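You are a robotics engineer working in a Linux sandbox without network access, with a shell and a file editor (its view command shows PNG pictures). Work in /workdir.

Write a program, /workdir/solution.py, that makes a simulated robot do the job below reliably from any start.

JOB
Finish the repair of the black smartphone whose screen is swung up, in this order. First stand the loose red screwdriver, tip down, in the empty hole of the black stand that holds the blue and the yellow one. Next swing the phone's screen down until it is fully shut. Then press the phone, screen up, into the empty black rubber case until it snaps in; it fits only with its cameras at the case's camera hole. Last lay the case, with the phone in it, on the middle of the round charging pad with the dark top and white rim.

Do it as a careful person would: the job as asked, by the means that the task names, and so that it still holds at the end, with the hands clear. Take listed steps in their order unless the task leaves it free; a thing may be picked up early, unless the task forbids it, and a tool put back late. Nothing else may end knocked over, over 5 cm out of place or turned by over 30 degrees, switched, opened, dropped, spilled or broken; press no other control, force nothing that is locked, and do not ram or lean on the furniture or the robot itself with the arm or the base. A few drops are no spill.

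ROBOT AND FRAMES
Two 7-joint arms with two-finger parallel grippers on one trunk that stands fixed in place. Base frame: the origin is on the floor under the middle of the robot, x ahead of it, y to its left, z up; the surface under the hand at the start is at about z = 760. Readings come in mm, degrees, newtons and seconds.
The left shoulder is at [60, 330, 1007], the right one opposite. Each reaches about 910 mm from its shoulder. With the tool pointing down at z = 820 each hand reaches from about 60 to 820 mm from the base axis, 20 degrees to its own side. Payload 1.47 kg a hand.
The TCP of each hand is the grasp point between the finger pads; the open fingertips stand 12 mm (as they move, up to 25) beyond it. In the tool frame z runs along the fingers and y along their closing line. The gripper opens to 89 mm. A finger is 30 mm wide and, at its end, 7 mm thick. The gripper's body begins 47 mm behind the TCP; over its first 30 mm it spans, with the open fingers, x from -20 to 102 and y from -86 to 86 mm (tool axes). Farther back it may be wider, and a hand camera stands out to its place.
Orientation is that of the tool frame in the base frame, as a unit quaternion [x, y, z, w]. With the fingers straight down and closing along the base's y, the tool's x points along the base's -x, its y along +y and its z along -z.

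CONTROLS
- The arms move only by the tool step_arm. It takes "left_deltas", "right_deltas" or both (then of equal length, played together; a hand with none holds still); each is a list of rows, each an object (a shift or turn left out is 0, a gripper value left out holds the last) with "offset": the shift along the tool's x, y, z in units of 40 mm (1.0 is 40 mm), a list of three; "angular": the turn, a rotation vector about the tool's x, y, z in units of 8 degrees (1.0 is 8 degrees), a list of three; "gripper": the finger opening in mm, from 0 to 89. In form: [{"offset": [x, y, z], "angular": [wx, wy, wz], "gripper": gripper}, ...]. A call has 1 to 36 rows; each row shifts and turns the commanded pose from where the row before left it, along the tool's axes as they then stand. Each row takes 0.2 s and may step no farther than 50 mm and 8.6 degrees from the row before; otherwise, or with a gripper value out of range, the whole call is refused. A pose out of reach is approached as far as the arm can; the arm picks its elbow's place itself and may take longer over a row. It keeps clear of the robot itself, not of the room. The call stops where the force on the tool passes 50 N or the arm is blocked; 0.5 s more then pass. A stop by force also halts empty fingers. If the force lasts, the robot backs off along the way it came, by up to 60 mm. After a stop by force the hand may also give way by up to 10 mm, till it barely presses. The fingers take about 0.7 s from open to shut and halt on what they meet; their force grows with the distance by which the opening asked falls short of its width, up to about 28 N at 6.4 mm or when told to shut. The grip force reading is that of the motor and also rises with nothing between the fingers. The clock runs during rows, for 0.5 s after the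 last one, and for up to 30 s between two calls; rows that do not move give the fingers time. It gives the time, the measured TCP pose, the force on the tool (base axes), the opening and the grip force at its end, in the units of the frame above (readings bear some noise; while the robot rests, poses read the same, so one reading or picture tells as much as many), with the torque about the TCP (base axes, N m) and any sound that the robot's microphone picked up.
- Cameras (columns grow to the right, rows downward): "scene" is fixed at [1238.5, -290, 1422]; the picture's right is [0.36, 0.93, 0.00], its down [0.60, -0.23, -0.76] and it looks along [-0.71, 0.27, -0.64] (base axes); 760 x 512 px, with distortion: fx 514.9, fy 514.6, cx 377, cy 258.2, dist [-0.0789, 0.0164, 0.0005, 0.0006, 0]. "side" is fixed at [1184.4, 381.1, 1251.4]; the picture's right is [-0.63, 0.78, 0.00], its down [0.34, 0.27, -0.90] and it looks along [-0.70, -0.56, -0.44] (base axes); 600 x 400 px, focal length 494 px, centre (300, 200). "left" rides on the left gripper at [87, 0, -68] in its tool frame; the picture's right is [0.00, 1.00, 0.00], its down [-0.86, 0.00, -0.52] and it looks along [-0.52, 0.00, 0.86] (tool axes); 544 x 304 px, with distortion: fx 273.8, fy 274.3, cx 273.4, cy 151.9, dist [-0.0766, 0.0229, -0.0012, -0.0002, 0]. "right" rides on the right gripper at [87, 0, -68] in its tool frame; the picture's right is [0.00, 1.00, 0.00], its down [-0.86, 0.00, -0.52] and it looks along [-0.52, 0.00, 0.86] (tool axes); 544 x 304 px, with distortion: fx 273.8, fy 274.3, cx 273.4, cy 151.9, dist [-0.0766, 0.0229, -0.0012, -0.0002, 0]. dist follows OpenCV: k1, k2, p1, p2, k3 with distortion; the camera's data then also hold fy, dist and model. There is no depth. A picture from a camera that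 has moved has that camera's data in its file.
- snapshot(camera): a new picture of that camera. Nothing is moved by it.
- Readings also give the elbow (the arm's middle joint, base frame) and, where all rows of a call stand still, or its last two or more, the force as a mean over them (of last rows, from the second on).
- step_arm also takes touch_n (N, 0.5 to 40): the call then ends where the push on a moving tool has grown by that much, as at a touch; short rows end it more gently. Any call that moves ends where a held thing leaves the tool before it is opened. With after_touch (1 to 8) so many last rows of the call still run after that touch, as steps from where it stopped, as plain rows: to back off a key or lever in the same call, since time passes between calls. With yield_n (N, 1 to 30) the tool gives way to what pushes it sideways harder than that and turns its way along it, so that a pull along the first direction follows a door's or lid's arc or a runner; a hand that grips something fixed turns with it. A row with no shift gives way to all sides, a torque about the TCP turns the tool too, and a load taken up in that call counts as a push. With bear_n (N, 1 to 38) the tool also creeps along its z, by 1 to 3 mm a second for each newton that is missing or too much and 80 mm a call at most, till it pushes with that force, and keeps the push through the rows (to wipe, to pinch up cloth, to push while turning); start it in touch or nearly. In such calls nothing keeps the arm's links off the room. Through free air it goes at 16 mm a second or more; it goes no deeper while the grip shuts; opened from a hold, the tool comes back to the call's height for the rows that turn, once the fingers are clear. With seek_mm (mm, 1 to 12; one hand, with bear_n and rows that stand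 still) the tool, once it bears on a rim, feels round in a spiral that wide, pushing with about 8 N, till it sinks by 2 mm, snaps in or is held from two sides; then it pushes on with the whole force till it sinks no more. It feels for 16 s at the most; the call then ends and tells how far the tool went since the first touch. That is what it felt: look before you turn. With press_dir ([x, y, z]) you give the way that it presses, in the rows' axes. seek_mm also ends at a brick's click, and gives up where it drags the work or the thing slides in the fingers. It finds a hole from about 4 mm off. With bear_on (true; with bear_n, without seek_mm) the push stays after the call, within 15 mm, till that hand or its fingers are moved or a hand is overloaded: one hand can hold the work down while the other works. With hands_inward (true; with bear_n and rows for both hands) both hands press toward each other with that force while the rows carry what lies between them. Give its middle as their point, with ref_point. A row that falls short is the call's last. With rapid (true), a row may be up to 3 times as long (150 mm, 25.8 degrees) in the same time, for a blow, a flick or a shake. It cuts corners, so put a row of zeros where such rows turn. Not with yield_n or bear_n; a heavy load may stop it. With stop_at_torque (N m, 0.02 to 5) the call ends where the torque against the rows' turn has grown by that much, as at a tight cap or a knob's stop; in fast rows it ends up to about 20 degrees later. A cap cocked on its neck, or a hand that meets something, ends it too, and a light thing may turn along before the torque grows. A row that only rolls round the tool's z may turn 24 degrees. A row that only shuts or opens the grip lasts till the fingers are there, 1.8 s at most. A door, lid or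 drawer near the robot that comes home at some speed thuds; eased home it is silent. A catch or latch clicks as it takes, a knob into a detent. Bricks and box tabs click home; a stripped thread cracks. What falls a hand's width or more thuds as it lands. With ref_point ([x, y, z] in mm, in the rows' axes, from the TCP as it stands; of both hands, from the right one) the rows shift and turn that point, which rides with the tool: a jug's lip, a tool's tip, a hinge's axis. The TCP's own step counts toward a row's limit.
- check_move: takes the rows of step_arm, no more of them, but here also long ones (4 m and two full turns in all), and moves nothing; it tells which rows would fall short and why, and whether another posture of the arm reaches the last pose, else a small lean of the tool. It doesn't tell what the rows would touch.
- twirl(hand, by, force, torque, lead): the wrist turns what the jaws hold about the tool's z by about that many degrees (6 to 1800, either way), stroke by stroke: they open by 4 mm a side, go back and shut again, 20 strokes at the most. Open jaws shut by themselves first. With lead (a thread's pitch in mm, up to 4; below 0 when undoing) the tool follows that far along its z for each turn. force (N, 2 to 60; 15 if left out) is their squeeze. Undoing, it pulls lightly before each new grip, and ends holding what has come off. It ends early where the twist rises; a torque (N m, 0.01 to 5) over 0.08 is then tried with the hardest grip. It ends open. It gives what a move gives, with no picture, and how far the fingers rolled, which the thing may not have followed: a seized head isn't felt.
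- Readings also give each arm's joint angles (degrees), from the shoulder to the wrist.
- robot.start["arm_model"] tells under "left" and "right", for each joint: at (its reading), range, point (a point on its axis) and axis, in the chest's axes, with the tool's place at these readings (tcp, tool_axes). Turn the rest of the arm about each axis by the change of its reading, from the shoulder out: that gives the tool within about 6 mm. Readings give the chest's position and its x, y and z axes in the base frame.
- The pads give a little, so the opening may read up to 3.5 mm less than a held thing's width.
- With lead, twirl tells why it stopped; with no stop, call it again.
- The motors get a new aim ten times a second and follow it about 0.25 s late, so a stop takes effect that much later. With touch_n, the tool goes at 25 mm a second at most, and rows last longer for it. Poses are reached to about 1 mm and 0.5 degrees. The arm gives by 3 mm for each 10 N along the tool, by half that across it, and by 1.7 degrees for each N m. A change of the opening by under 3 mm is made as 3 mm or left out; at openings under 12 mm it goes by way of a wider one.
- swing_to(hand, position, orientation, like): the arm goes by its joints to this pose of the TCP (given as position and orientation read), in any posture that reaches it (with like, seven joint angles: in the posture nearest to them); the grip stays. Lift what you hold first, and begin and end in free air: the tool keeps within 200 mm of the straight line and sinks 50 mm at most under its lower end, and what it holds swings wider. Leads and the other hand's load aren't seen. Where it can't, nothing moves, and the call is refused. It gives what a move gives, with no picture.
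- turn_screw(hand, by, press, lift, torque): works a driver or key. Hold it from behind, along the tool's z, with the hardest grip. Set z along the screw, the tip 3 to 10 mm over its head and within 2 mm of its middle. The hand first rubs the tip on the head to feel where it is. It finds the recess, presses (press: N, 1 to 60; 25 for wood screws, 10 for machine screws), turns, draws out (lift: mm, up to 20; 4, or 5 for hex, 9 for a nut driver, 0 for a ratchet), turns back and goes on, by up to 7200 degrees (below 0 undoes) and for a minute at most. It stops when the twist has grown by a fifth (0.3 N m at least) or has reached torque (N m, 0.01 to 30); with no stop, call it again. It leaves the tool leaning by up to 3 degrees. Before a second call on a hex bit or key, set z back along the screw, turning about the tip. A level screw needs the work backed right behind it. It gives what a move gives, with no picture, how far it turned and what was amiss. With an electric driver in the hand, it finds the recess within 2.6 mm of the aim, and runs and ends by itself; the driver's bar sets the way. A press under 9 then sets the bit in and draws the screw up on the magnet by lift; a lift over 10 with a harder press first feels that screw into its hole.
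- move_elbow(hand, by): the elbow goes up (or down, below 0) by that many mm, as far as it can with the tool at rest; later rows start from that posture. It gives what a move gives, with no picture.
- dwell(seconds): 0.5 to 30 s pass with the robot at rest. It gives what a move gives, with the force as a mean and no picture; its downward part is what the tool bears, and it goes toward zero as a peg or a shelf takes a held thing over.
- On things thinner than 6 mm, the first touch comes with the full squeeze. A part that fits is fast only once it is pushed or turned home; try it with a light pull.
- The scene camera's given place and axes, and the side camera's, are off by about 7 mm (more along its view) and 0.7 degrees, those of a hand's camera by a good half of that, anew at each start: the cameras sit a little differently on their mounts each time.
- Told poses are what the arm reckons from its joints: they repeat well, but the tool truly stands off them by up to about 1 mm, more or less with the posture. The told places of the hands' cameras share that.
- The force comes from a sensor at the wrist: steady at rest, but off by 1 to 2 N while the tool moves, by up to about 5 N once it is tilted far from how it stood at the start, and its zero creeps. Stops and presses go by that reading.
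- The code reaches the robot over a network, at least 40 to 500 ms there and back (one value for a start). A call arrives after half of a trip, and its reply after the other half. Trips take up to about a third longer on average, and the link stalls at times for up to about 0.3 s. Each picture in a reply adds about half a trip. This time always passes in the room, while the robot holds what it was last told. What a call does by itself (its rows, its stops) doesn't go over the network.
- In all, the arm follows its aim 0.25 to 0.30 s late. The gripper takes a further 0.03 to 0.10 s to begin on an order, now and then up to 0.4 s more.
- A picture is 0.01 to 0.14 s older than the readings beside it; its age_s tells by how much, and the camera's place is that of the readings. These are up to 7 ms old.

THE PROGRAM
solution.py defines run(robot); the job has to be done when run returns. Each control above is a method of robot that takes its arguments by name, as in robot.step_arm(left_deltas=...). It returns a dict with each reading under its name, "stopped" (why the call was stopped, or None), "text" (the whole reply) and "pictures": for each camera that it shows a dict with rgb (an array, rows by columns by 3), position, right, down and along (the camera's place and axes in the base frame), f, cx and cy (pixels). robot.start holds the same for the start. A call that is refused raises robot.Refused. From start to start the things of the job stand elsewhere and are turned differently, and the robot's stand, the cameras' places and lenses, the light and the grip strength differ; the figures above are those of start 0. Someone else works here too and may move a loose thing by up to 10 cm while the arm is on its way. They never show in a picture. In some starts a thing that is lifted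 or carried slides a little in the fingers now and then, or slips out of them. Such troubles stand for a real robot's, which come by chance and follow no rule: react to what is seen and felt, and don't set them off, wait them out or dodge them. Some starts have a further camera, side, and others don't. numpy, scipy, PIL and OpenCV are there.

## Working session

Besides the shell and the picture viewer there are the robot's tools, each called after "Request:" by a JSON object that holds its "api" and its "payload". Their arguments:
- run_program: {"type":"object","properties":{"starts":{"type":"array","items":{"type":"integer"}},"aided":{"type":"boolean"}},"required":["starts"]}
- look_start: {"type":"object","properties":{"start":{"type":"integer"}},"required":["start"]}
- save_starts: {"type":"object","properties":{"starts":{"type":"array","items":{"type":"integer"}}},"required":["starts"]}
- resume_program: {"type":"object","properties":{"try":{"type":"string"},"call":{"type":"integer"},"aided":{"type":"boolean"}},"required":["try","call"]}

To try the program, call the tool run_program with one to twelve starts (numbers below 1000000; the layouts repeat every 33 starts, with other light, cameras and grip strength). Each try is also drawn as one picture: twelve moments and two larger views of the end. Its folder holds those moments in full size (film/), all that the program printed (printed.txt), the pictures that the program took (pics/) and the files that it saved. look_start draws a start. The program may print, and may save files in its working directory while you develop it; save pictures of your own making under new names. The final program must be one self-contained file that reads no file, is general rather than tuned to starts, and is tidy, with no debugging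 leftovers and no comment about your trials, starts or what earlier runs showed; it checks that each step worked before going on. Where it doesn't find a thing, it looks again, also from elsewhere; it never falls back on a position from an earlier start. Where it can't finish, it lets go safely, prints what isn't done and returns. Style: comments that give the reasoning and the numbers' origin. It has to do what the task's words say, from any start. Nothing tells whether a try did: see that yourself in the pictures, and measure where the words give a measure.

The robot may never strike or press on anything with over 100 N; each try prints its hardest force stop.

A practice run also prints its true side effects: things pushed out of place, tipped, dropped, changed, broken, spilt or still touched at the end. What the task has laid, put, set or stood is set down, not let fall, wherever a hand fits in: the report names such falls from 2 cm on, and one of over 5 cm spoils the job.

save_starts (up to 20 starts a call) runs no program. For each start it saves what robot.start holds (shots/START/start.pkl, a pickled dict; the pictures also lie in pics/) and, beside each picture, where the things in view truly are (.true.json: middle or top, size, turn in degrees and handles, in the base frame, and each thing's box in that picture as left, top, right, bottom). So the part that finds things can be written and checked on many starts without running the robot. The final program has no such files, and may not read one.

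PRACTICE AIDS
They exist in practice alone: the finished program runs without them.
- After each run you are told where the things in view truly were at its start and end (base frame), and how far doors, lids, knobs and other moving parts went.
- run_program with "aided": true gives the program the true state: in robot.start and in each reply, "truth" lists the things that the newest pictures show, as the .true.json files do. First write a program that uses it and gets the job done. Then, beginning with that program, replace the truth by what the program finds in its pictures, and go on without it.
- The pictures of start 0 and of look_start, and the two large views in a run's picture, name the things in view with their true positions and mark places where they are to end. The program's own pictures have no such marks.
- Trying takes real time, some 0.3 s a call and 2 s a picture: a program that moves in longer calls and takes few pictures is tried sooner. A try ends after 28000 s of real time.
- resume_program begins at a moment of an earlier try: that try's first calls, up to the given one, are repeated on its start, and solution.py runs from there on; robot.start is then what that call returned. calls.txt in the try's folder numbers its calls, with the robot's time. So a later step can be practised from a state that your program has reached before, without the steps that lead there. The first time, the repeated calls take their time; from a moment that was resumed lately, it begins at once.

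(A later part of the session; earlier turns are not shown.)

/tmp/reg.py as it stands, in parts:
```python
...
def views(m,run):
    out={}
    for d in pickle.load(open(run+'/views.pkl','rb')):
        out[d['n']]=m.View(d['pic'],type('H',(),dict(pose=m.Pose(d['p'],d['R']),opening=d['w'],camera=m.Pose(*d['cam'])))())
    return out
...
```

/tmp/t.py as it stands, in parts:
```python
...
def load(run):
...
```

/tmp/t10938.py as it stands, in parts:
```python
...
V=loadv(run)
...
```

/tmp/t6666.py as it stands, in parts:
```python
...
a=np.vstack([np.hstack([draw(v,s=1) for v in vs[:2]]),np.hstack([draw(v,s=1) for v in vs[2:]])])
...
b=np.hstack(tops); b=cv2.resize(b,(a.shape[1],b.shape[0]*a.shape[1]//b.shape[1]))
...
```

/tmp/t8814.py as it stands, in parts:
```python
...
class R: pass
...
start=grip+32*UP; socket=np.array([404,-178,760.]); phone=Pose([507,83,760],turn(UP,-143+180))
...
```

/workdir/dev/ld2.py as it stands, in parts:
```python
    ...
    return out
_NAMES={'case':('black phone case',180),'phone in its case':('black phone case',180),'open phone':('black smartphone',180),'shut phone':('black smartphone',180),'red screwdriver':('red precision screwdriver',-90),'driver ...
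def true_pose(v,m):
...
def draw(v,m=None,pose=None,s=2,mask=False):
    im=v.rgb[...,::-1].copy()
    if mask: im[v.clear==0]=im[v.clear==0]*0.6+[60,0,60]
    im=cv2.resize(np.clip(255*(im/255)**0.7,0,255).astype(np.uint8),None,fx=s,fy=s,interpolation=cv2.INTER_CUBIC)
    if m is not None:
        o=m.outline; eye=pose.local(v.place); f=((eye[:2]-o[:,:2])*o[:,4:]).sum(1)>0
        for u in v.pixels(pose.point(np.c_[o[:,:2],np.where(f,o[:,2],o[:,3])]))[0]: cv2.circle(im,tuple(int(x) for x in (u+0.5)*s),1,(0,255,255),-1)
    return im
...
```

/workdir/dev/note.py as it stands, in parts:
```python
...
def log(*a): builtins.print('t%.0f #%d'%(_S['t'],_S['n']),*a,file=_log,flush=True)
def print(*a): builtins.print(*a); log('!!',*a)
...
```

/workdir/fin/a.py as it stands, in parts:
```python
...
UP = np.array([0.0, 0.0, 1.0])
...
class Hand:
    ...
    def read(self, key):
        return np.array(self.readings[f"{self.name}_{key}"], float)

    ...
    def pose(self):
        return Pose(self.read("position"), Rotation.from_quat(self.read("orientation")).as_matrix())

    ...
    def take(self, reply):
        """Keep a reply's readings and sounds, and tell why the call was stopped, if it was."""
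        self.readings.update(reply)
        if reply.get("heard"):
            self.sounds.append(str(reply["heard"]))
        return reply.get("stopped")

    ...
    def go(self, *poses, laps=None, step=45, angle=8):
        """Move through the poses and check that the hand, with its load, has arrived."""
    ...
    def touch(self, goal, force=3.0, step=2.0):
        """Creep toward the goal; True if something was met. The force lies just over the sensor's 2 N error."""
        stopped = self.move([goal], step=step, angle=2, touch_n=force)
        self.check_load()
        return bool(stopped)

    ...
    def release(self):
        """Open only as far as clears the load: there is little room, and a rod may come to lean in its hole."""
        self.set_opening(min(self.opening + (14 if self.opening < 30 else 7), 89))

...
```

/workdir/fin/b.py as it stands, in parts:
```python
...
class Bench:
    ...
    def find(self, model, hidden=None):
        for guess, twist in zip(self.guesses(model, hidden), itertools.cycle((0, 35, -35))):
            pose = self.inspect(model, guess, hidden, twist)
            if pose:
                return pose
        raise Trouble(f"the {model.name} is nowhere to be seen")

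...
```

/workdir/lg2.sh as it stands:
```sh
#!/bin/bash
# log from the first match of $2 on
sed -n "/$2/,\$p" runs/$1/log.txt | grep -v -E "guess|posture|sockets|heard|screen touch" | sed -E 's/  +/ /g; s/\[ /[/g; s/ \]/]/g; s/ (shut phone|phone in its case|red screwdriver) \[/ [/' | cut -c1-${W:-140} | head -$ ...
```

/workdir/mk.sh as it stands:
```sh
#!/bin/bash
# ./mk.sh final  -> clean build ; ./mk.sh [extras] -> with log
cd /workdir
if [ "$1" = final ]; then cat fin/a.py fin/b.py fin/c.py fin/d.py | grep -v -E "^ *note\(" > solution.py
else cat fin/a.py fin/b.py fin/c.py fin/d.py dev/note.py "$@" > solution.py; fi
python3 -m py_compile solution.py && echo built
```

```bash
cd /workdir; W=190 N=90 ./lg2.sh 043_start81 "recognise"; echo; W=170 N=22 ./lg2.sh 043_start128 "choose left"
```

```text
t56 #26 recognise screwdriver stand [490.8 -39.9 760.] yaw 0.2 ERR [0.8 0.1 -18.] 0.2 tilt 0/0 2 0.43
t86 #31 recognise open phone [350.6 216. 760.] yaw 82.2 ERR [0.6 -1. -0.] 0.2 tilt 0/0 2 0.23
t110 #35 recognise [310.8 350.1 760.] yaw -180.0 ERR [0.8 0.1 -0.] 0.0 tilt 90/-0 2 0.74
t110 #35 choose left 9.08
t126 #37 short left_deltas left hand would fall short: row 1, 2, 3, 4, 5, 6, 7, 8, 9, 10, 11, 12, 13, 14, 15 (row 1: the arm would meet t
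t126 #37 choose left 10.5
t128 #39 short left_deltas left hand would fall short: row 1, 2, 3, 4, 5, 6, 7, 8, 9, 10, 11, 12, 13, 14 (row 1: the arm would meet the r
t128 #39 choose left 10.66
t130 #41 short left_deltas left hand would fall short: row 1, 2, 3 (row 1: joint 2, 4 at its end (1 is at the shoulder); short by 35.0 mm
t130 #41 choose left 11.93
t132 #43 short left_deltas left hand would fall short: row 1, 2, 3, 4, 5, 6, 7, 8, 9, 10, 11, 12, 13, 14 (row 1: the arm would meet the r
t132 #43 choose left 12.12
t133 #45 short left_deltas left hand would fall short: row 1, 2, 3, 12, 13, 14 (row 1: joint 2, 4 at its end (1 is at the shoulder); shor
t133 #45 choose left 13.58
t135 #47 short left_deltas left hand would fall short: row 1, 2, 3, 12, 13, 14 (row 1: joint 2, 4 at its end (1 is at the shoulder); shor
t137 #48 choose right 13.77
t141 #50 short right_deltas right hand would fall short: row 2, 3, 4, 5 (row 2: the arm would meet the other arm; short by 60.0 mm and 0.0
t141 #50 choose right 14.09
t144 #52 short right_deltas right hand would fall short: row 2, 3 (row 2: the arm would meet the other arm; short by 59.0 mm and 0.0 degre
t148 #53 choose left 14.3
t150 #55 short left_deltas left hand would fall short: row 1, 2, 3, 4, 5, 6, 7, 8, 9, 10, 11, 12 (row 1: the arm would meet the robot's b
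t150 #56 short left_deltas left hand would fall short: row 1, 2, 3, 4, 5, 6, 7, 8, 9, 10, 11, 12, 13 (row 1: the arm would meet the robot
t153 #57 choose right 14.77
t158 #59 short right_deltas right hand would fall short: row 2, 3, 4, 5 (row 2: the arm would meet the other arm; short by 60.0 mm and 0.0
t161 #60 choose left 15.08
t164 #62 short left_deltas left hand would fall short: row 1, 2, 3, 4, 5, 6, 7, 8, 9, 10 (row 1: the arm would meet the robot's body; sho
t166 #63 choose right 15.09
t170 #65 short right_deltas right hand would fall short: row 2, 3 (row 2: the arm would meet the other arm; short by 60.0 mm and 0.0 degre
t170 #65 choose right 15.82
t172 #67 short right_deltas right hand would fall short: row 2, 3, 4, 5 (row 2: the arm would meet the other arm; short by 60.0 mm and 0.0
t172 #67 choose right 16.14
t173 #69 short right_deltas right hand would fall short: row 2, 3 (row 2: the arm would meet the other arm; short by 60.0 mm and 0.0 degre
t177 #70 choose left 16.28
t179 #72 short left_deltas left hand would fall short: row 1, 2, 3 (row 1: joint 2, 4 at its end (1 is at the shoulder); short by 33.0 mm
t179 #73 short left_deltas left hand would fall short: row 1, 2, 3, 11, 12, 13, 14 (row 1: joint 2, 4 at its end (1 is at the shoulder); 
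t179 #73 choose left 16.5
t182 #75 short left_deltas left hand would fall short: row 1, 2, 3, 4, 5, 6, 7, 8, 9 (row 1: the arm would meet the robot's body; short b
t182 #75 choose left 16.66
t183 #77 short left_deltas left hand would fall short: row 1, 2, 3, 4 (row 1: joint 2, 4 at its end (1 is at the shoulder); short by 33.0
t186 #78 choose right 17.05
t194 #83 close_in [311.7 350.1 760.] yaw 179.8 ERR [1.7 0.1 0.] -0.2 tilt 90/0 0.93
t196 #85 close_in [311.5 349.6 760.] yaw 180.0 ERR [1.5 -0.4 0.] -0.0 tilt 90/0 0.93
t205 #89 short right_deltas right hand would fall short: row 1, 2, 3 (row 1: the arm is stretched; short by 54.0 mm and 0.0 degrees; anoth
t205 #90 short right_deltas right hand would fall short: row 1, 2, 3 (row 1: the arm is stretched; short by 54.0 mm and 0.0 degrees; anoth
t205 #91 short right_deltas right hand would fall short: row 1, 2, 3 (row 1: the arm is stretched; short by 54.0 mm and 0.0 degrees; anoth
t205 #92 short right_deltas right hand would fall short: row 1, 2, 3 (row 1: the arm is stretched; short by 54.0 mm and 0.0 degrees; anoth
t205 #93 short right_deltas right hand would fall short: row 1, 2, 3 (row 1: the arm is stretched; short by 54.0 mm and 0.0 degrees; anoth
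t205 #94 short right_deltas right hand would fall short: row 1, 2, 3 (row 1: the arm is stretched; short by 54.0 mm and 0.0 degrees; anoth
t205 #95 short right_deltas right hand would fall short: row 1, 2, 3, 13 (row 1: the arm is stretched; short by 54.0 mm and 0.0 degrees; a
t205 #96 short right_deltas right hand would fall short: row 1, 2, 3 (row 1: the arm is stretched; short by 54.0 mm and 0.0 degrees; anoth
t205 #97 short right_deltas right hand would fall short: row 1, 2, 3 (row 1: the arm is stretched; short by 54.0 mm and 0.0 degrees; anoth
t205 #98 short right_deltas right hand would fall short: row 1, 2, 3 (row 1: the arm is stretched; short by 54.0 mm and 0.0 degrees; anoth
t205 #99 short right_deltas right hand would fall short: row 1, 2, 3, 8 (row 1: the arm is stretched; short by 54.0 mm and 0.0 degrees; an
t205 #100 short right_deltas right hand would fall short: row 1, 2, 3, 10 (row 1: the arm is stretched; short by 54.0 mm and 0.0 degrees; a
t205 #101 short right_deltas right hand would fall short: row 1, 2, 3 (row 1: the arm is stretched; short by 54.0 mm and 0.0 degrees; anoth
t205 #102 short right_deltas right hand would fall short: row 1, 2, 3 (row 1: the arm is stretched; short by 54.0 mm and 0.0 degrees; anoth
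t205 #103 carry 1 155.25 False [0, 0, 0, 0]
t218 #105 watch [468.2 -40.9 872.4] yaw 154.2 ERR [0.8 1.6 -4.] 178.2 tilt 0/86 1.0 [-3.2 0. -3.6]
t223 #108 peck [467.4 -41.5 839.9] yaw -72.7 ERR [-0. 1.1 -4.1] -48.7 tilt 4/90 [0. 0.]
t229 #110 inserted [467.2 -41.9 816.] yaw 83.3 ERR [-0.2 0.7 -4.] 107.3 tilt 3/90 [-0.6 0.4 1.]
t247 #121 recognise screwdriver stand [490.8 -39.3 760.] yaw 0.2 ERR [0.8 0.7 -18.] 0.2 tilt 0/0 2 0.45
t261 #126 recognise open phone [350.4 216. 760.] yaw 82.1 ERR [0.4 -1. -0.] 0.1 tilt 0/0 2 0.21
t261 #126 choose left 2.35
t275 #131 close_in open phone [350.2 216.9 760.] yaw 82.1 ERR [0.2 -0.1 -0.] 0.1 tilt 0/0 0.77
t287 #135 pressed 8.6 ['click'] [-0.1 0.2 0.1]
t309 #142 recognise case [298. 8.6 760.] yaw 108.1 ERR [-0. -0.4 -2.] 0.1 tilt 0/-0 2 0.62
t320 #146 recognise [350.2 215.9 758.6] yaw 82.1 ERR [-0. -1.1 -1.4] 0.1 tilt 0/-1 2 0.86
t320 #146 choose left 2.46
t330 #151 close_in [350.1 217.1 758.6] yaw 82.1 ERR [-0.1 0.2 -1.4] 0.1 tilt 0/-1 0.89
t349 #160 felt [350.1 217.1 760.4] yaw 82.1 ERR [0.2 0.1 0.4] 0.1 tilt 0/-0 tilt 0.58 seen 758.58 4.63
t350 #162 close_in [350.1 216.8 760.] yaw 82.2 ERR [0.1 -0.2 -0.] 0.2 tilt 0/0 0.94
t356 #166 watch [349.3 217.7 760.] yaw 82.2 ERR [-0.7 0.7 -0.] 0.2 tilt 0/0 0.74 [0.7 1.1 -0.]
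t363 #171 peek case [298.3 9. 760.] yaw 108.1 ERR [0.3 0. -2.] 0.1 tilt 0/-0 0.93 [0.3 -0.4 0.] -0.01
t363 #172 watch [268.6 -14.6 790.5] yaw 108.8 ERR [-0.4 1.4 0.5] 0.8 tilt 0/-0 0.55 [0. -0.9 -0.]
t372 #178 rise [298.4 9.2 769.2] yaw 108.2 ERR [-0.6 0.1 0.2] 0.2 tilt 0/0 [0.1 0.1 9.2]
t376 #182 peek case [298. 8.8 760.] yaw 108.0 ERR [0. -0.2 -2.] 0.0 tilt 0/0 1.0 [-0.1 0.3 -0.] -0.03
t376 #183 watch [267.3 -16. 789.9] yaw 108.9 ERR [-0.7 1. -0.1] 0.9 tilt 0/-0 0.51 [-0. -0.8 -0.]
t385 #189 rise [298.2 8.3 769.8] yaw 108.0 ERR [-0.8 0.3 -0.2] 0.0 tilt 0/-0 [0.2 -0.5 9.8]
t393 #194 top [298. 8.8 760.] yaw 108.0 ERR [-1. 0.8 -7.] 0.0 tilt 5/0 0 17.73 ['click']
t396 #196 top [298. 8.8 760.] yaw 108.0 ERR [-1. 0.8 -7.] 0.0 tilt 5/0 40 15.83 ['click']
t401 #198 top [298. 8.8 760.] yaw 108.0 ERR [-1. 0.8 -8.] 0.0 tilt 1/0 -40 17.73 ['click']
t410 #203 nudge [np.float64(15.833333333333371), np.float64(17.73333333333335)] 71.5
t419 #208 top [298. 8.8 760.] yaw 108.0 ERR [0. 0.8 -2.] 0.0 tilt 0/0 0 10.33 ['click', 'snap']
t419 #208 pressed 10.33 ['click', 'snap'] [-0.2 0. 0.5]
t431 #215 recognise charging pad [632.1 69.6 760.] yaw -0.0 ERR [0.1 -0.4 -7.] -0.0 tilt None/-0 2 0.47
t457 #225 recognise [297.4 7.7 760.] yaw 108.0 ERR [-0.6 -0.3 -2.] -0.0 tilt 0/0 2 0.59
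t457 #225 choose left 22.4
t464 #228 way [13.5, 294.0, -51.0, 3.0, 30.0, 30.0, 56.0] 0 left bottle 63.09 22.97
t465 #230 close_in [297.6 8.3 760.] yaw 107.8 ERR [-0.4 0.3 -2.] -0.2 tilt 0/0 0.95
t467 #232 close_in [298.1 9. 760.] yaw 107.8 ERR [0.1 1. -2.] -0.2 tilt 0/0 0.92
```

View /workdir/runs/043_start128/film.png

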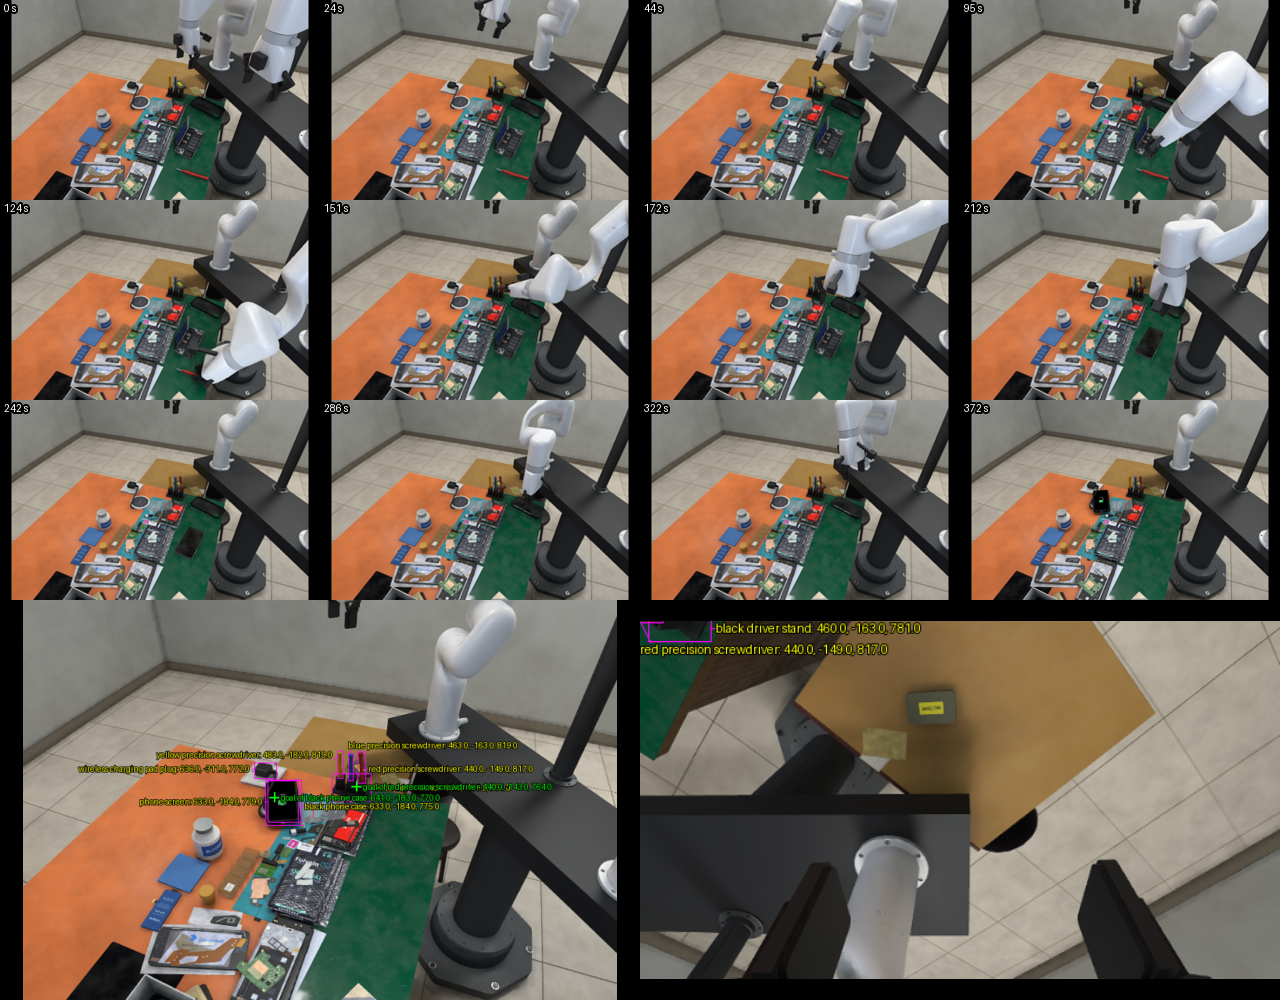

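```bash
cd /workdir && python3 - <<'EOF'
import pickle,glob,numpy as np,re
for r in sorted(glob.glob('runs/04[0-3]_*')):
    try: V=pickle.load(open(r+'/views.pkl','rb'))
    except Exception as e: continue
    t=V[-1]['truth'].get('red precision screwdriver'); s=V[-1]['truth'].get('black driver stand')
    ins=[l for l in open(r+'/log.txt') if 'inserted' in l]
    print(r[5:],t and {k:t[k] for k in t if k in('centre','tilt')}, re.sub(r' +',' ',ins[-1][ins[-1].find('ERR'):].strip()) if ins else '')
print(t)
EOF
sed -n '/watch/,/recognise/p' runs/043_start128/log.txt | head -8 | cut -c1-200
```

```text
040_start36 {'centre': [467.0, 164.0, 817.0], 'tilt': 15} ERR [ 0. 1. -1.4] 125.7 tilt 1/90 [ 0.4 -0. 2.6] 0.0
040_start48 {'centre': [467.0, -38.0, 818.0], 'tilt': 11} ERR [-1. 0.2 -2.6] 147.9 tilt 2/90 [-0.3 -0.3 1.4] 0.0
040_start50 {'centre': [416.0, 208.0, 819.0], 'tilt': 7} ERR [-0.3 1. -2.9] -35.4 tilt 1/90 [-1. 0.3 2.1] 0.0
040_start51 {'centre': [415.0, 212.0, 819.0], 'tilt': 4} ERR [ 0. -0.9 1. ] -47.4 tilt 1/90 [ 0.7 -0. 5. ] 0.0
040_start54 {'centre': [407.0, -179.0, 819.0], 'tilt': 3} ERR [-0.1 0.2 -7.4] -175.2 tilt 1/90 [1.1 0.8 2.6] 0.0
040_start61 {'centre': [413.0, 165.0, 818.0], 'tilt': 11} ERR [ 0.2 0.5 -3.6] 176.0 tilt 0/89 [1.3 1. 1.4] 0.0
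041_start50 {'centre': [410.0, 208.0, 819.0], 'tilt': 2} ERR [-0.3 0.2 -2.1] 50.7 tilt 0/90 [ 0.4 -0.8 1.9] 0.0
041_start61 {'centre': [417.0, 164.0, 817.0], 'tilt': 15} ERR [-1.2 -0.2 -2.6] 37.2 tilt 5/90 [-0.5 0.1 2.4] 0.0
041_start62 {'centre': [440.0, -147.0, 819.0], 'tilt': 7} ERR [ 0.2 0.8 -2. ] 19.1 tilt 0/90 [ 0.1 -0.1 3. ] 0.0
041_start63 {'centre': [408.0, -178.0, 819.0], 'tilt': 3} ERR [-1.9 0.6 0. ] 55.2 tilt 3/90 [0.7 0.1 4. ] 0.0
041_start64 {'centre': [405.0, -175.0, 819.0], 'tilt': 3} ERR [ 1. 0.3 -1.8] -149.5 tilt 0/90 [0.9 0.4 2.2] 0.0
041_start65 {'centre': [440.0, -149.0, 817.0], 'tilt': 15} ERR [-0.2 -1.2 -2.5] -103.4 tilt 0/90 [-0.1 -0.5 2.5] 0.0
042_start79 {'centre': [440.0, -140.0, 819.0], 'tilt': 2} ERR [ 0.7 -0.4 -0.3] -48.9 tilt 1/90 [0.6 0.3 3.7] 0.0
042_start86 {'centre': [476.0, -182.0, 819.0], 'tilt': 6} ERR [ 0.3 -0.4 -2.1] -84.0 tilt 0/90 [ 0.3 -0.2 1.9] 0.0
042_start87 {'centre': [409.0, -179.0, 819.0], 'tilt': 8} ERR [-3. 0.5 -1.7] 34.6 tilt 5/90 [0.1 0.1 2.3] 0.0
042_start90 {'centre': [439.0, -141.0, 819.0], 'tilt': 1} ERR [ 0.1 -0.8 -2.3] 43.0 tilt 1/90 [-0.8 0.5 1.7] 0.0
042_start95 {'centre': [439.0, -147.0, 819.0], 'tilt': 8} ERR [-1.6 -1.4 -2. ] -161.8 tilt 1/90 [-0.4 -0.8 2. ] 0.0
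042_start96 {'centre': [401.0, -178.0, 819.0], 'tilt': 3} ERR [ 0.4 -0.1 -2.4] 173.0 tilt 1/90 [ 0.6 -0.3 1.6] 0.0
043_start128 {'centre': [440.0, -149.0, 817.0], 'tilt': 15} ERR [ 0.1 -0.2 -3.6] 35.3 tilt 0/90 [ 0.2 -0.1 1.4]
043_start129 {'centre': [410.0, -179.0, 818.0], 'tilt': 12} ERR [-2.1 1.2 -1. ] -17.6 tilt 3/90 [-0.8 1.1 3. ]
043_start69 {'centre': [464.0, 162.0, 819.0], 'tilt': 3} ERR [ 0.7 -0.7 -2.3] -135.0 tilt 0/90 [0.5 0.8 1.7]
043_start81 {'centre': [467.0, -43.0, 818.0], 'tilt': 12} ERR [-0.2 0.7 -4. ] 107.3 tilt 3/90 [-0.6 0.4 1. ]
{'name': 'red precision screwdriver', 'centre': [467.0, -43.0, 818.0], 'size': [12.0, 12.0, 110.0], 'yaw': 65.0, 'tilt': 12, 'foot_top_z': [763.0, 873.0]}
t138 #49 watch red screwdriver [ 438.2 -148.3  870.7] yaw 126.2 ERR [ 1.2 -0.3 -2.4] -142.8 tilt 1/89 0.84 [-4.   0.3 -0.8]
t139 #50    posture step_arm left [ 439.1 -118.8  896.1] [ 52.  16. -14. 123.  98.  45.  50.]
t141 #51    posture step_arm left [ 439.9 -118.   871.1] [ 51.  20. -13. 122. 101.  47.  46.]
t142 #52    posture step_arm left [ 439.7 -118.   871. ] [ 51.  20. -13. 122. 101.  47.  46.]
t142 #52 peck red screwdriver [ 439.6 -147.8  840.1] yaw 44.7 ERR [ 0.6 -0.8 -2.9] 135.7 tilt 0/90 [0. 0.]
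t145 #53    posture step_arm left [ 439.6 -118.8  860.4] [ 51.  21. -13. 122. 102.  46.  45.]
t148 #54    posture step_arm left [ 439.9 -118.6  847.4] [ 50.  23. -12. 122. 104.  47.  43.]
t148 #54 inserted red screwdriver [ 440.1 -148.2  816.4] yaw -55.7 ERR [ 0.1 -0.2 -3.6] 35.3 tilt 0/90 [ 0.2 -0.1  1.4]
```

```bash
cd /workdir && sed -n 50,62p runs/043_start128/calls.txt | cut -c1-200; cat > dev/x_rel.py <<'EOF'
def _run(robot):
    readings=dict(robot.start)
    name='left'
    class H(Hand):
        def __init__(s): s.robot,s.name,s.readings,s.sounds,s.load,s.trail=robot,name,readings,[],None,[]
    hand=H()
    def st(tag):
        hand.take(robot.snapshot(camera=name)); t=_T.get('red precision screwdriver',{})
        log(tag,hand.pose.p,hand.opening,t.get('centre'),t.get('tilt'),t.get('foot_top_z'),hand.read('force'))
    st('start')
    hand.release(); st('released')
    robot.dwell(seconds=3); st('dwelt')
    for d in (5,5,5,10,10,35):
        hand.go(hand.pose+-d*hand.pose.R[:,2],step=20); st('back %d'%d)
    robot.dwell(seconds=20); st('dwelt')
EOF
./mk.sh dev/x_rel.py
```

```text
50 138.9 s step_arm
51 141.4 s step_arm
52 142.4 s step_arm
53 145.3 s step_arm
54 147.9 s step_arm
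55 148.1 s snapshot
56 149.4 s step_arm
57 150.9 s step_arm
58 152.5 s step_arm
59 155.5 s swing_to
60 158.5 s swing_to
61 158.7 s snapshot
62 163.0 s swing_to
built
```

Request:
{"api": "resume_program", "payload": {"try": "043_start128", "call": 54, "aided": true}}

```text
start 128: the program ran to its end; ended at 183 s after 19 calls; force stops 0; side effects: none; picture: runs/044_start128/film.png
truly, at the start (base frame, mm): red precision screwdriver middle [608.0, 240.0, 766.0], turned -135.0 degrees; front driver stand hole top [440.0, -143.0, 764.0], turned -135.0 degrees; phone screen middle [565.0, 87.0, 804.0], turned to 95.0 degrees (shut 0.0, open 115.0); black phone case middle [365.0, -23.0, 765.0], turned -65.0 degrees; charging pad top [639.0, -184.0, 770.0], turned 36.0 degrees; blue precision screwdriver middle [463.0, -163.0, 819.0], turned -135.0 degrees; yellow precision screwdriver middle [483.0, -182.0, 819.0], turned -135.0 degrees; black driver stand middle [460.0, -163.0, 781.0], turned -135.0 degrees; black speaker module middle [525.0, -51.0, 772.0], turned 163.0 degrees; red phone battery middle [521.0, -49.0, 768.0], turned -139.0 degrees; opened phone middle [528.0, -57.0, 767.0], turned -139.0 degrees; grey loudspeaker middle [544.0, -120.0, 763.0], turned -135.0 degrees; flat screen pouch middle [529.0, -56.0, 762.0], turned -134.0 degrees; clear zip bag middle [566.0, -126.0, 766.0], its own corners [[521.0, -71.0, 775.0], [495.0, -140.0, 770.0], [610.0, -182.0, 761.0], [624.0, -118.0, 774.0]], 100% lying open; black sub board middle [579.0, -98.0, 762.0], turned -135.0 degrees; case side button middle [388.0, 19.0, 765.0], slid to -0.0 (shut 0.0, open 1.0)
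truly, at the end (base frame, mm): red precision screwdriver middle [440.0, -149.0, 817.0], turned -1.0 degrees; front driver stand hole top [440.0, -143.0, 764.0], turned -135.0 degrees; phone screen middle [565.0, 87.0, 804.0], turned to 95.0 degrees (shut 0.0, open 115.0); black phone case middle [365.0, -23.0, 765.0], turned -65.0 degrees; charging pad top [639.0, -184.0, 770.0], turned 36.0 degrees; blue precision screwdriver middle [463.0, -163.0, 819.0], turned -135.0 degrees; black speaker module middle [525.0, -51.0, 772.0], turned 163.0 degrees; red phone battery middle [521.0, -49.0, 768.0], turned -139.0 degrees; yellow precision screwdriver middle [483.0, -182.0, 819.0], turned -135.0 degrees; opened phone middle [528.0, -57.0, 767.0], turned -139.0 degrees; flat screen pouch middle [529.0, -56.0, 762.0], turned -134.0 degrees; black driver stand middle [460.0, -163.0, 781.0], turned -135.0 degrees; grey loudspeaker middle [544.0, -120.0, 763.0], turned -135.0 degrees; clear zip bag middle [566.0, -126.0, 766.0], its own corners [[521.0, -71.0, 775.0], [495.0, -140.0, 770.0], [610.0, -182.0, 761.0], [624.0, -118.0, 774.0]], 100% lying open; black sub board middle [579.0, -98.0, 762.0], turned -135.0 degrees; black charging port board middle [594.0, -79.0, 762.0], turned -135.0 degrees
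truly, parts that move: phone screen turns from 0 (shut) to 115 (open) degrees: 95 at the start, 95 to 95 on the way, 95 at the end; case side button slides from 0 (shut) to 1 (open) mm: -0 at the start, -0 to -0 on the way, -0 at the end; battery connector turns from 0 (shut) to 45 (open) degrees: 0 at the start, 0 to 0 on the way, 0 at the end; screen connector turns from 0 (shut) to 45 (open) degrees: 0 at the start, 0 to 0 on the way, 0 at the end; right mouse button slides from 0 (shut) to 1 (open) mm: -0 at the start, -0 to -0 on the way, -0 at the end; left mouse button slides from 0 (shut) to 1 (open) mm: -0 at the start, -0 to -0 on the way, -0 at the end; mouse wheel turns from 0 (shut) to 360 (open) degrees: -0 at the start, -0 to -0 on the way, -0 at the end
```

```bash
cd /workdir && grep -v posture runs/044_start128/log.txt; cat > t.sh <<'EOF'
#!/bin/bash
cd /workdir; (cat fin/a.py fin/b.py fin/c.py fin/d.py dev/ld2.py; cat) > /tmp/t$$.py; python3 /tmp/t$$.py
EOF
sed -i "s/v\.place/v.camera.p/g; s/'driver stand'/'screwdriver stand'/g; s/o\[:,3\])\]))\[0\]:/o[:,3])])):/" dev/ld2.py; cat sheet.py; python3 - <<'EOF'
import cv2,glob,numpy as np
fs=sorted(glob.glob('/workdir/runs/044_start128/pics/*left.png')); print(fs)
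ims=[cv2.imread(f) for f in fs[-10:]]
ims=[np.clip(255*(i/255)**0.6,0,255).astype(np.uint8) for i in ims]
sel=[ims[k] for k in (0,1,2,4,6,9)]
cv2.imwrite('/workdir/v/a.png',np.vstack([np.hstack(sel[:3]),np.hstack(sel[3:])]))
EOF
```

```text
t148 #1 start [ 439.8 -118.5  847.5] 9.5 [440.0, -142.0, 820.0] 0 [765.0, 875.0] [ 0.4 -0.6 -0.4]
t149 #3 released [ 439.7 -118.5  847.4] 23.5 [440.0, -149.0, 817.0] 15 [763.0, 872.0] [ 0.4 -0.6 -0.1]
t153 #5 dwelt [ 439.7 -118.5  847.4] 23.5 [440.0, -149.0, 817.0] 15 [763.0, 872.0] [ 0.4 -0.6 -0.1]
t155 #7 back 5 [ 439.7 -113.9  849.7] 23.5 [440.0, -149.0, 817.0] 15 [763.0, 872.0] [ 0.3 -0.7 -0.5]
t156 #9 back 5 [ 439.8 -110.4  852.8] 23.5 [440.0, -149.0, 817.0] 15 [763.0, 872.0] [ 0.5 -1.  -0.4]
t157 #11 back 5 [ 439.6 -105.6  855.1] 23.5 [440.0, -149.0, 817.0] 15 [763.0, 872.0] [ 0.4 -0.5 -0.6]
t159 #13 back 10 [439.2 -97.3 860.6] 23.5 [440.0, -149.0, 817.0] 15 [763.0, 872.0] [ 0.4 -0.6 -0.3]
t160 #15 back 10 [439.5 -88.7 864.9] 23.5 [440.0, -149.0, 817.0] 15 [763.0, 872.0] [ 0.2 -0.7 -0.7]
t161 #17 back 35 [439.9 -58.4 883.2] 23.5 [440.0, -149.0, 817.0] 15 [763.0, 872.0] [ 0.5 -0.9 -0.3]
t182 #19 dwelt [439.9 -58.4 883.2] 23.5 [440.0, -149.0, 817.0] 15 [763.0, 872.0] [ 0.5 -0.9 -0.3]
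t182 #19 end, real 42 s
import sys,cv2,numpy as np
def sheet(files,out,cols,w,labels=None):
    ims=[]
    for i,f in enumerate(files):
        im=cv2.imread(f) if isinstance(f,str) else f
        if im is None: im=np.zeros((100,150,3),np.uint8)
        im=cv2.resize(im,(w,int(im.shape[0]*w/im.shape[1])),interpolation=cv2.INTER_AREA if w<im.shape[1] else cv2.INTER_CUBIC)
        if labels: cv2.putText(im,str(labels[i]),(3,16),0,0.55,(0,255,255),2)
        ims.append(im)
    h=max(i.shape[0] for i in ims)
    rows=(len(ims)+cols-1)//cols
    S=np.zeros((rows*h,cols*w,3),np.uint8)
    for i,im in enumerate(ims): S[i//cols*h:i//cols*h+im.shape[0],i%cols*w:(i%cols+1)*w]=im
    cv2.imwrite(out,S)
if __name__=='__main__':
    out,cols,w=sys.argv[1],int(sys.argv[2]),int(sys.argv[3])
    fs=sys.argv[4:]
    sheet(fs,out,cols,w,[f.split('/')[-1][:-4] for f in fs])
['/workdir/runs/044_start128/pics/068_left.png', '/workdir/runs/044_start128/pics/070_left.png', '/workdir/runs/044_start128/pics/073_left.png', '/workdir/runs/044_start128/pics/075_left.png', '/workdir/runs/044_start128/pics/077_left.png', '/workdir/runs/044_start128/pics/079_left.png', '/workdir/runs/044_start128/pics/081_left.png', '/workdir/runs/044_start128/pics/083_left.png', '/workdir/runs/044_start128/pics/085_left.png', '/workdir/runs/044_start128/pics/089_left.png']
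```

View /workdir/v/a.png

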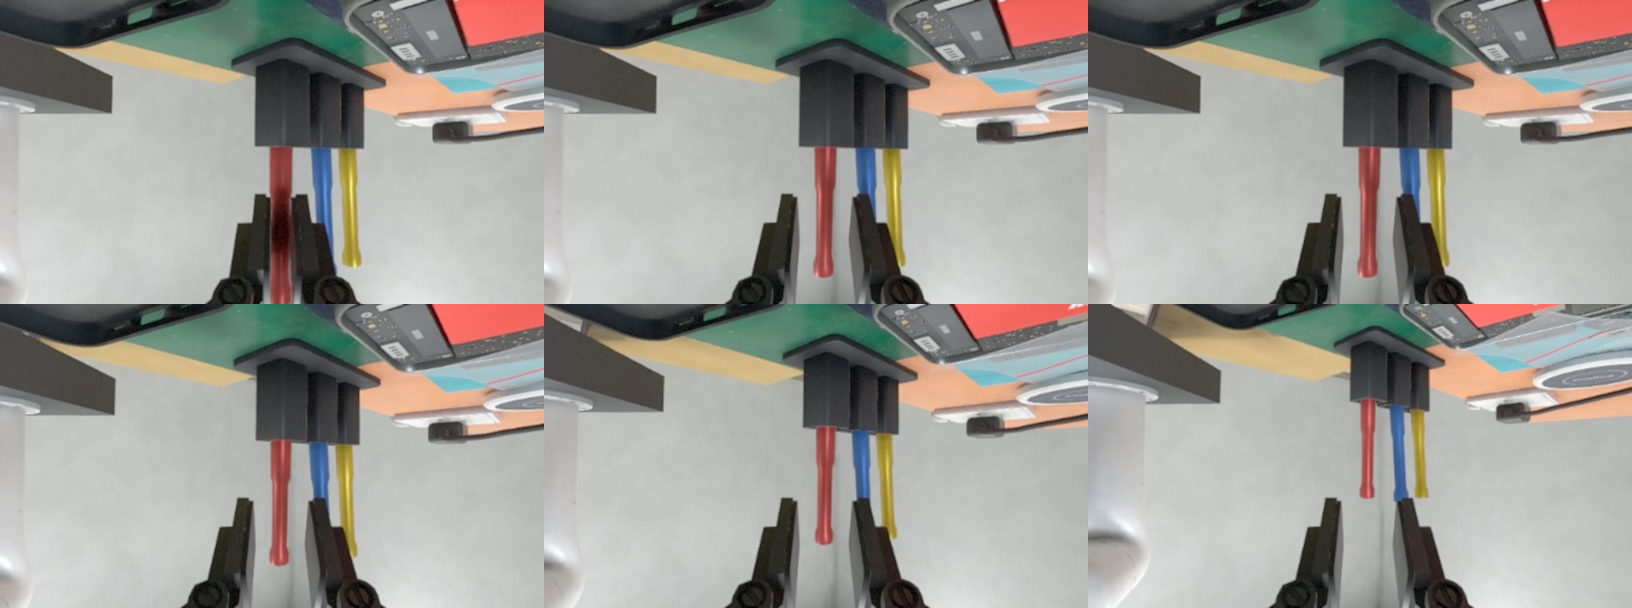

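```bash
cd /workdir && cat > dev/x_rel.py <<'EOF'
def _run(robot):
    readings=dict(robot.start)
    name=min(('left','right'),key=lambda h:robot.start[h+'_grip_width'])
    class H(Hand):
        def __init__(s): s.robot,s.name,s.readings,s.sounds,s.load,s.trail=robot,name,readings,[],None,[]
    hand=H()
    def st(tag):
        hand.take(robot.snapshot(camera=name)); t=_T.get('red precision screwdriver',{})
        log(tag,hand.pose.p,hand.opening,t.get('centre'),t.get('tilt'),t.get('foot_top_z'),hand.read('force'))
    st('start')
    met=hand.touch(hand.pose+-7*UP,2.5,step=1); st('seated %s'%met)
    hand.release(); st('released')
    hand.go(hand.pose+-70*hand.pose.R[:,2],step=20); st('back')
EOF
./mk.sh dev/x_rel.py; for r in 043_start129 043_start81 041_start65 041_start61 040_start36; do grep -h inserted runs/$r/log.txt | cut -c1-20; done
```

```text
built
t146 #55 inserted re
t229 #110 inserted r
t147 #55 inserted re
t138 #50 inserted re
t141 #55 inserted re
```

Request:
{"api": "resume_program", "payload": {"try": "043_start128", "call": 54, "aided": true}}

```text
start 128: the program ran to its end; ended at 154 s after 7 calls; force stops 0; side effects: none; picture: runs/045_start128/film.png
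truly, at the start (base frame, mm): red precision screwdriver middle [608.0, 240.0, 766.0], turned -135.0 degrees; front driver stand hole top [440.0, -143.0, 764.0], turned -135.0 degrees; phone screen middle [565.0, 87.0, 804.0], turned to 95.0 degrees (shut 0.0, open 115.0); black phone case middle [365.0, -23.0, 765.0], turned -65.0 degrees; charging pad top [639.0, -184.0, 770.0], turned 36.0 degrees; blue precision screwdriver middle [463.0, -163.0, 819.0], turned -135.0 degrees; yellow precision screwdriver middle [483.0, -182.0, 819.0], turned -135.0 degrees; black driver stand middle [460.0, -163.0, 781.0], turned -135.0 degrees; black speaker module middle [525.0, -51.0, 772.0], turned 163.0 degrees; red phone battery middle [521.0, -49.0, 768.0], turned -139.0 degrees; opened phone middle [528.0, -57.0, 767.0], turned -139.0 degrees; grey loudspeaker middle [544.0, -120.0, 763.0], turned -135.0 degrees; flat screen pouch middle [529.0, -56.0, 762.0], turned -134.0 degrees; clear zip bag middle [566.0, -126.0, 766.0], its own corners [[521.0, -71.0, 775.0], [495.0, -140.0, 770.0], [610.0, -182.0, 761.0], [624.0, -118.0, 774.0]], 100% lying open; black sub board middle [579.0, -98.0, 762.0], turned -135.0 degrees; case side button middle [388.0, 19.0, 765.0], slid to -0.0 (shut 0.0, open 1.0)
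truly, at the end (base frame, mm): red precision screwdriver middle [440.0, -141.0, 819.0], turned -1.0 degrees; front driver stand hole top [440.0, -143.0, 764.0], turned -135.0 degrees; phone screen middle [565.0, 87.0, 804.0], turned to 95.0 degrees (shut 0.0, open 115.0); black phone case middle [365.0, -23.0, 765.0], turned -65.0 degrees; charging pad top [639.0, -184.0, 770.0], turned 36.0 degrees; blue precision screwdriver middle [463.0, -163.0, 819.0], turned -135.0 degrees; black speaker module middle [525.0, -51.0, 772.0], turned 163.0 degrees; red phone battery middle [521.0, -49.0, 768.0], turned -139.0 degrees; yellow precision screwdriver middle [483.0, -182.0, 819.0], turned -135.0 degrees; opened phone middle [528.0, -57.0, 767.0], turned -139.0 degrees; flat screen pouch middle [529.0, -56.0, 762.0], turned -134.0 degrees; black driver stand middle [460.0, -163.0, 781.0], turned -135.0 degrees; grey loudspeaker middle [544.0, -120.0, 763.0], turned -135.0 degrees; clear zip bag middle [566.0, -126.0, 766.0], its own corners [[521.0, -71.0, 775.0], [495.0, -140.0, 770.0], [610.0, -182.0, 761.0], [624.0, -118.0, 774.0]], 100% lying open; black sub board middle [579.0, -98.0, 762.0], turned -135.0 degrees; black charging port board middle [594.0, -79.0, 762.0], turned -135.0 degrees
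truly, parts that move: phone screen turns from 0 (shut) to 115 (open) degrees: 95 at the start, 95 to 95 on the way, 95 at the end; case side button slides from 0 (shut) to 1 (open) mm: -0 at the start, -0 to -0 on the way, -0 at the end
```

```bash
cd /workdir && grep -v posture runs/045_start128/log.txt
```

```text
t148 #1 start [ 439.8 -118.5  847.5] 9.5 [440.0, -142.0, 820.0] 0 [765.0, 875.0] [ 0.4 -0.6 -0.4]
t150 #3 seated True [ 440.  -118.7  846.8] 9.5 [440.0, -142.0, 819.0] 1 [764.0, 874.0] [ 0.6 -0.8  0.3]
t151 #5 released [ 440.  -118.7  846.7] 23.5 [440.0, -141.0, 819.0] 0 [764.0, 874.0] [ 0.5 -0.6 -0.3]
t153 #7 back [439.8 -58.6 882.5] 23.5 [440.0, -141.0, 819.0] 0 [764.0, 874.0] [ 0.2 -0.9 -0.3]
t153 #7 end, real 11 s
```

Request:
{"api": "resume_program", "payload": {"try": "043_start129", "call": 55, "aided": true}}

```text
start 129: the program ran to its end; ended at 151 s after 7 calls; force stops 0; side effects: none; picture: runs/046_start129/film.png
truly, at the start (base frame, mm): red precision screwdriver middle [573.0, 205.0, 766.0], turned -135.0 degrees; front driver stand hole top [404.0, -178.0, 764.0], turned -135.0 degrees; phone screen middle [530.0, 52.0, 804.0], turned to 95.0 degrees (shut 0.0, open 115.0); black phone case middle [355.0, -30.0, 765.0], turned 31.0 degrees; charging pad top [603.0, -219.0, 770.0], turned 35.0 degrees; blue precision screwdriver middle [428.0, -198.0, 819.0], turned -135.0 degrees; yellow precision screwdriver middle [447.0, -218.0, 819.0], turned -135.0 degrees; black phone battery middle [500.0, 87.0, 763.0], turned -143.0 degrees; black smartphone middle [507.0, 82.0, 763.0], turned -143.0 degrees; black driver stand middle [424.0, -198.0, 781.0], turned -135.0 degrees; screen connector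 middle [524.0, 72.0, 764.0], turned to 0.0 degrees (shut 0.0, open 45.0); battery connector middle [507.0, 59.0, 764.0], turned to 0.0 degrees (shut 0.0, open 45.0); black speaker module middle [490.0, -87.0, 772.0], turned 163.0 degrees; red phone battery middle [486.0, -84.0, 768.0], turned -139.0 degrees; opened phone middle [493.0, -92.0, 767.0], turned -139.0 degrees; case side button middle [311.0, -10.0, 765.0], slid to -0.0 (shut 0.0, open 1.0)
truly, at the end (base frame, mm): red precision screwdriver middle [410.0, -179.0, 818.0], turned 72.0 degrees; front driver stand hole top [404.0, -178.0, 764.0], turned -135.0 degrees; phone screen middle [530.0, 52.0, 804.0], turned to 95.0 degrees (shut 0.0, open 115.0); black phone case middle [355.0, -30.0, 765.0], turned 31.0 degrees; charging pad top [603.0, -219.0, 770.0], turned 35.0 degrees; blue precision screwdriver middle [428.0, -198.0, 819.0], turned -135.0 degrees; yellow precision screwdriver middle [447.0, -218.0, 819.0], turned -135.0 degrees; black driver stand middle [424.0, -198.0, 781.0], turned -135.0 degrees; case side button middle [311.0, -10.0, 765.0], slid to -0.0 (shut 0.0, open 1.0); black speaker module middle [490.0, -87.0, 772.0], turned 163.0 degrees; red phone battery middle [486.0, -84.0, 768.0], turned -139.0 degrees; opened phone middle [493.0, -92.0, 767.0], turned -139.0 degrees; flat screen pouch middle [494.0, -91.0, 762.0], turned -134.0 degrees; grey loudspeaker middle [509.0, -155.0, 763.0], turned -135.0 degrees; clear zip bag middle [530.0, -162.0, 766.0], its own corners [[484.0, -107.0, 774.0], [461.0, -177.0, 769.0], [575.0, -217.0, 761.0], [592.0, -152.0, 774.0]], 100% lying open; black sub board middle [544.0, -133.0, 762.0], turned -135.0 degrees
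truly, parts that move: phone screen turns from 0 (shut) to 115 (open) degrees: 95 at the start, 95 to 95 on the way, 95 at the end; screen connector turns from 0 (shut) to 45 (open) degrees: 0 at the start, 0 to 0 on the way, 0 at the end; battery connector turns from 0 (shut) to 45 (open) degrees: 0 at the start, 0 to 0 on the way, 0 at the end; case side button slides from 0 (shut) to 1 (open) mm: -0 at the start, -0 to -0 on the way, -0 at the end; right mouse button slides from 0 (shut) to 1 (open) mm: -0 at the start, -0 to -0 on the way, -0 at the end; left mouse button slides from 0 (shut) to 1 (open) mm: -0 at the start, -0 to -0 on the way, -0 at the end
```

Request:
{"api": "resume_program", "payload": {"try": "041_start61", "call": 49, "aided": true}}

```text
start 61: the program ran to its end; ended at 148 s after 7 calls; force stops 0; side effects: none; picture: runs/047_start61/film.png
truly, at the start (base frame, mm): red precision screwdriver middle [260.0, 550.0, 766.0], turned -90.0 degrees; front driver stand hole top [412.0, 160.0, 764.0], turned -90.0 degrees; phone screen middle [338.0, 411.0, 804.0], turned to 95.0 degrees (shut 0.0, open 115.0); black phone case middle [300.0, 205.0, 765.0], turned -83.0 degrees; charging pad top [581.0, 274.0, 770.0], turned 38.0 degrees; blue precision screwdriver middle [442.0, 162.0, 819.0], turned -90.0 degrees; yellow precision screwdriver middle [470.0, 162.0, 819.0], turned -90.0 degrees; black driver stand middle [440.0, 160.0, 781.0], turned -90.0 degrees; black phone battery middle [292.0, 415.0, 763.0], turned -98.0 degrees; screen connector middle [320.0, 422.0, 764.0], turned to 0.0 degrees (shut 0.0, open 45.0); black smartphone middle [300.0, 416.0, 763.0], turned -98.0 degrees; battery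 connector middle [317.0, 400.0, 764.0], turned to 0.0 degrees (shut 0.0, open 45.0); masking tape piece middle [438.0, 452.0, 777.0], turned -90.0 degrees; masking tape piece middle [438.0, 474.0, 777.0], turned -90.0 degrees; silver bubble pouch middle [414.0, 463.0, 761.0], turned -88.0 degrees; taped screen pouch middle [439.0, 460.0, 773.0], turned -89.0 degrees
truly, at the end (base frame, mm): red precision screwdriver middle [417.0, 163.0, 818.0], turned 115.0 degrees; front driver stand hole top [412.0, 160.0, 764.0], turned -90.0 degrees; phone screen middle [338.0, 411.0, 804.0], turned to 95.0 degrees (shut 0.0, open 115.0); black phone case middle [300.0, 205.0, 765.0], turned -83.0 degrees; charging pad top [581.0, 274.0, 770.0], turned 38.0 degrees; blue precision screwdriver middle [442.0, 162.0, 819.0], turned -90.0 degrees; yellow precision screwdriver middle [470.0, 162.0, 819.0], turned -90.0 degrees; black driver stand middle [440.0, 160.0, 781.0], turned -90.0 degrees; black speaker module middle [408.0, 285.0, 772.0], turned -152.0 degrees; red phone battery middle [403.0, 284.0, 768.0], turned -94.0 degrees; opened phone middle [414.0, 283.0, 767.0], turned -94.0 degrees; flat screen pouch middle [414.0, 284.0, 762.0], turned -89.0 degrees; grey loudspeaker middle [470.0, 250.0, 763.0], turned -90.0 degrees; clear zip bag middle [489.0, 259.0, 765.0], its own corners [[418.0, 263.0, 774.0], [451.0, 198.0, 768.0], [560.0, 254.0, 761.0], [527.0, 320.0, 762.0]], 100% lying open; black sub board middle [479.0, 290.0, 762.0], turned -90.0 degrees; black charging port board middle [476.0, 314.0, 762.0], turned -90.0 degrees
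truly, parts that move: phone screen turns from 0 (shut) to 115 (open) degrees: 95 at the start, 95 to 95 on the way, 95 at the end; screen connector turns from 0 (shut) to 45 (open) degrees: 0 at the start, 0 to 0 on the way, 0 at the end; battery connector turns from 0 (shut) to 45 (open) degrees: 0 at the start, 0 to 0 on the way, 0 at the end; right mouse button slides from 0 (shut) to 1 (open) mm: -0 at the start, -0 to -0 on the way, -0 at the end; left mouse button slides from 0 (shut) to 1 (open) mm: -0 at the start, -0 to -0 on the way, -0 at the end; mouse wheel turns from 0 (shut) to 360 (open) degrees: -0 at the start, -0 to -0 on the way, -0 at the end
```

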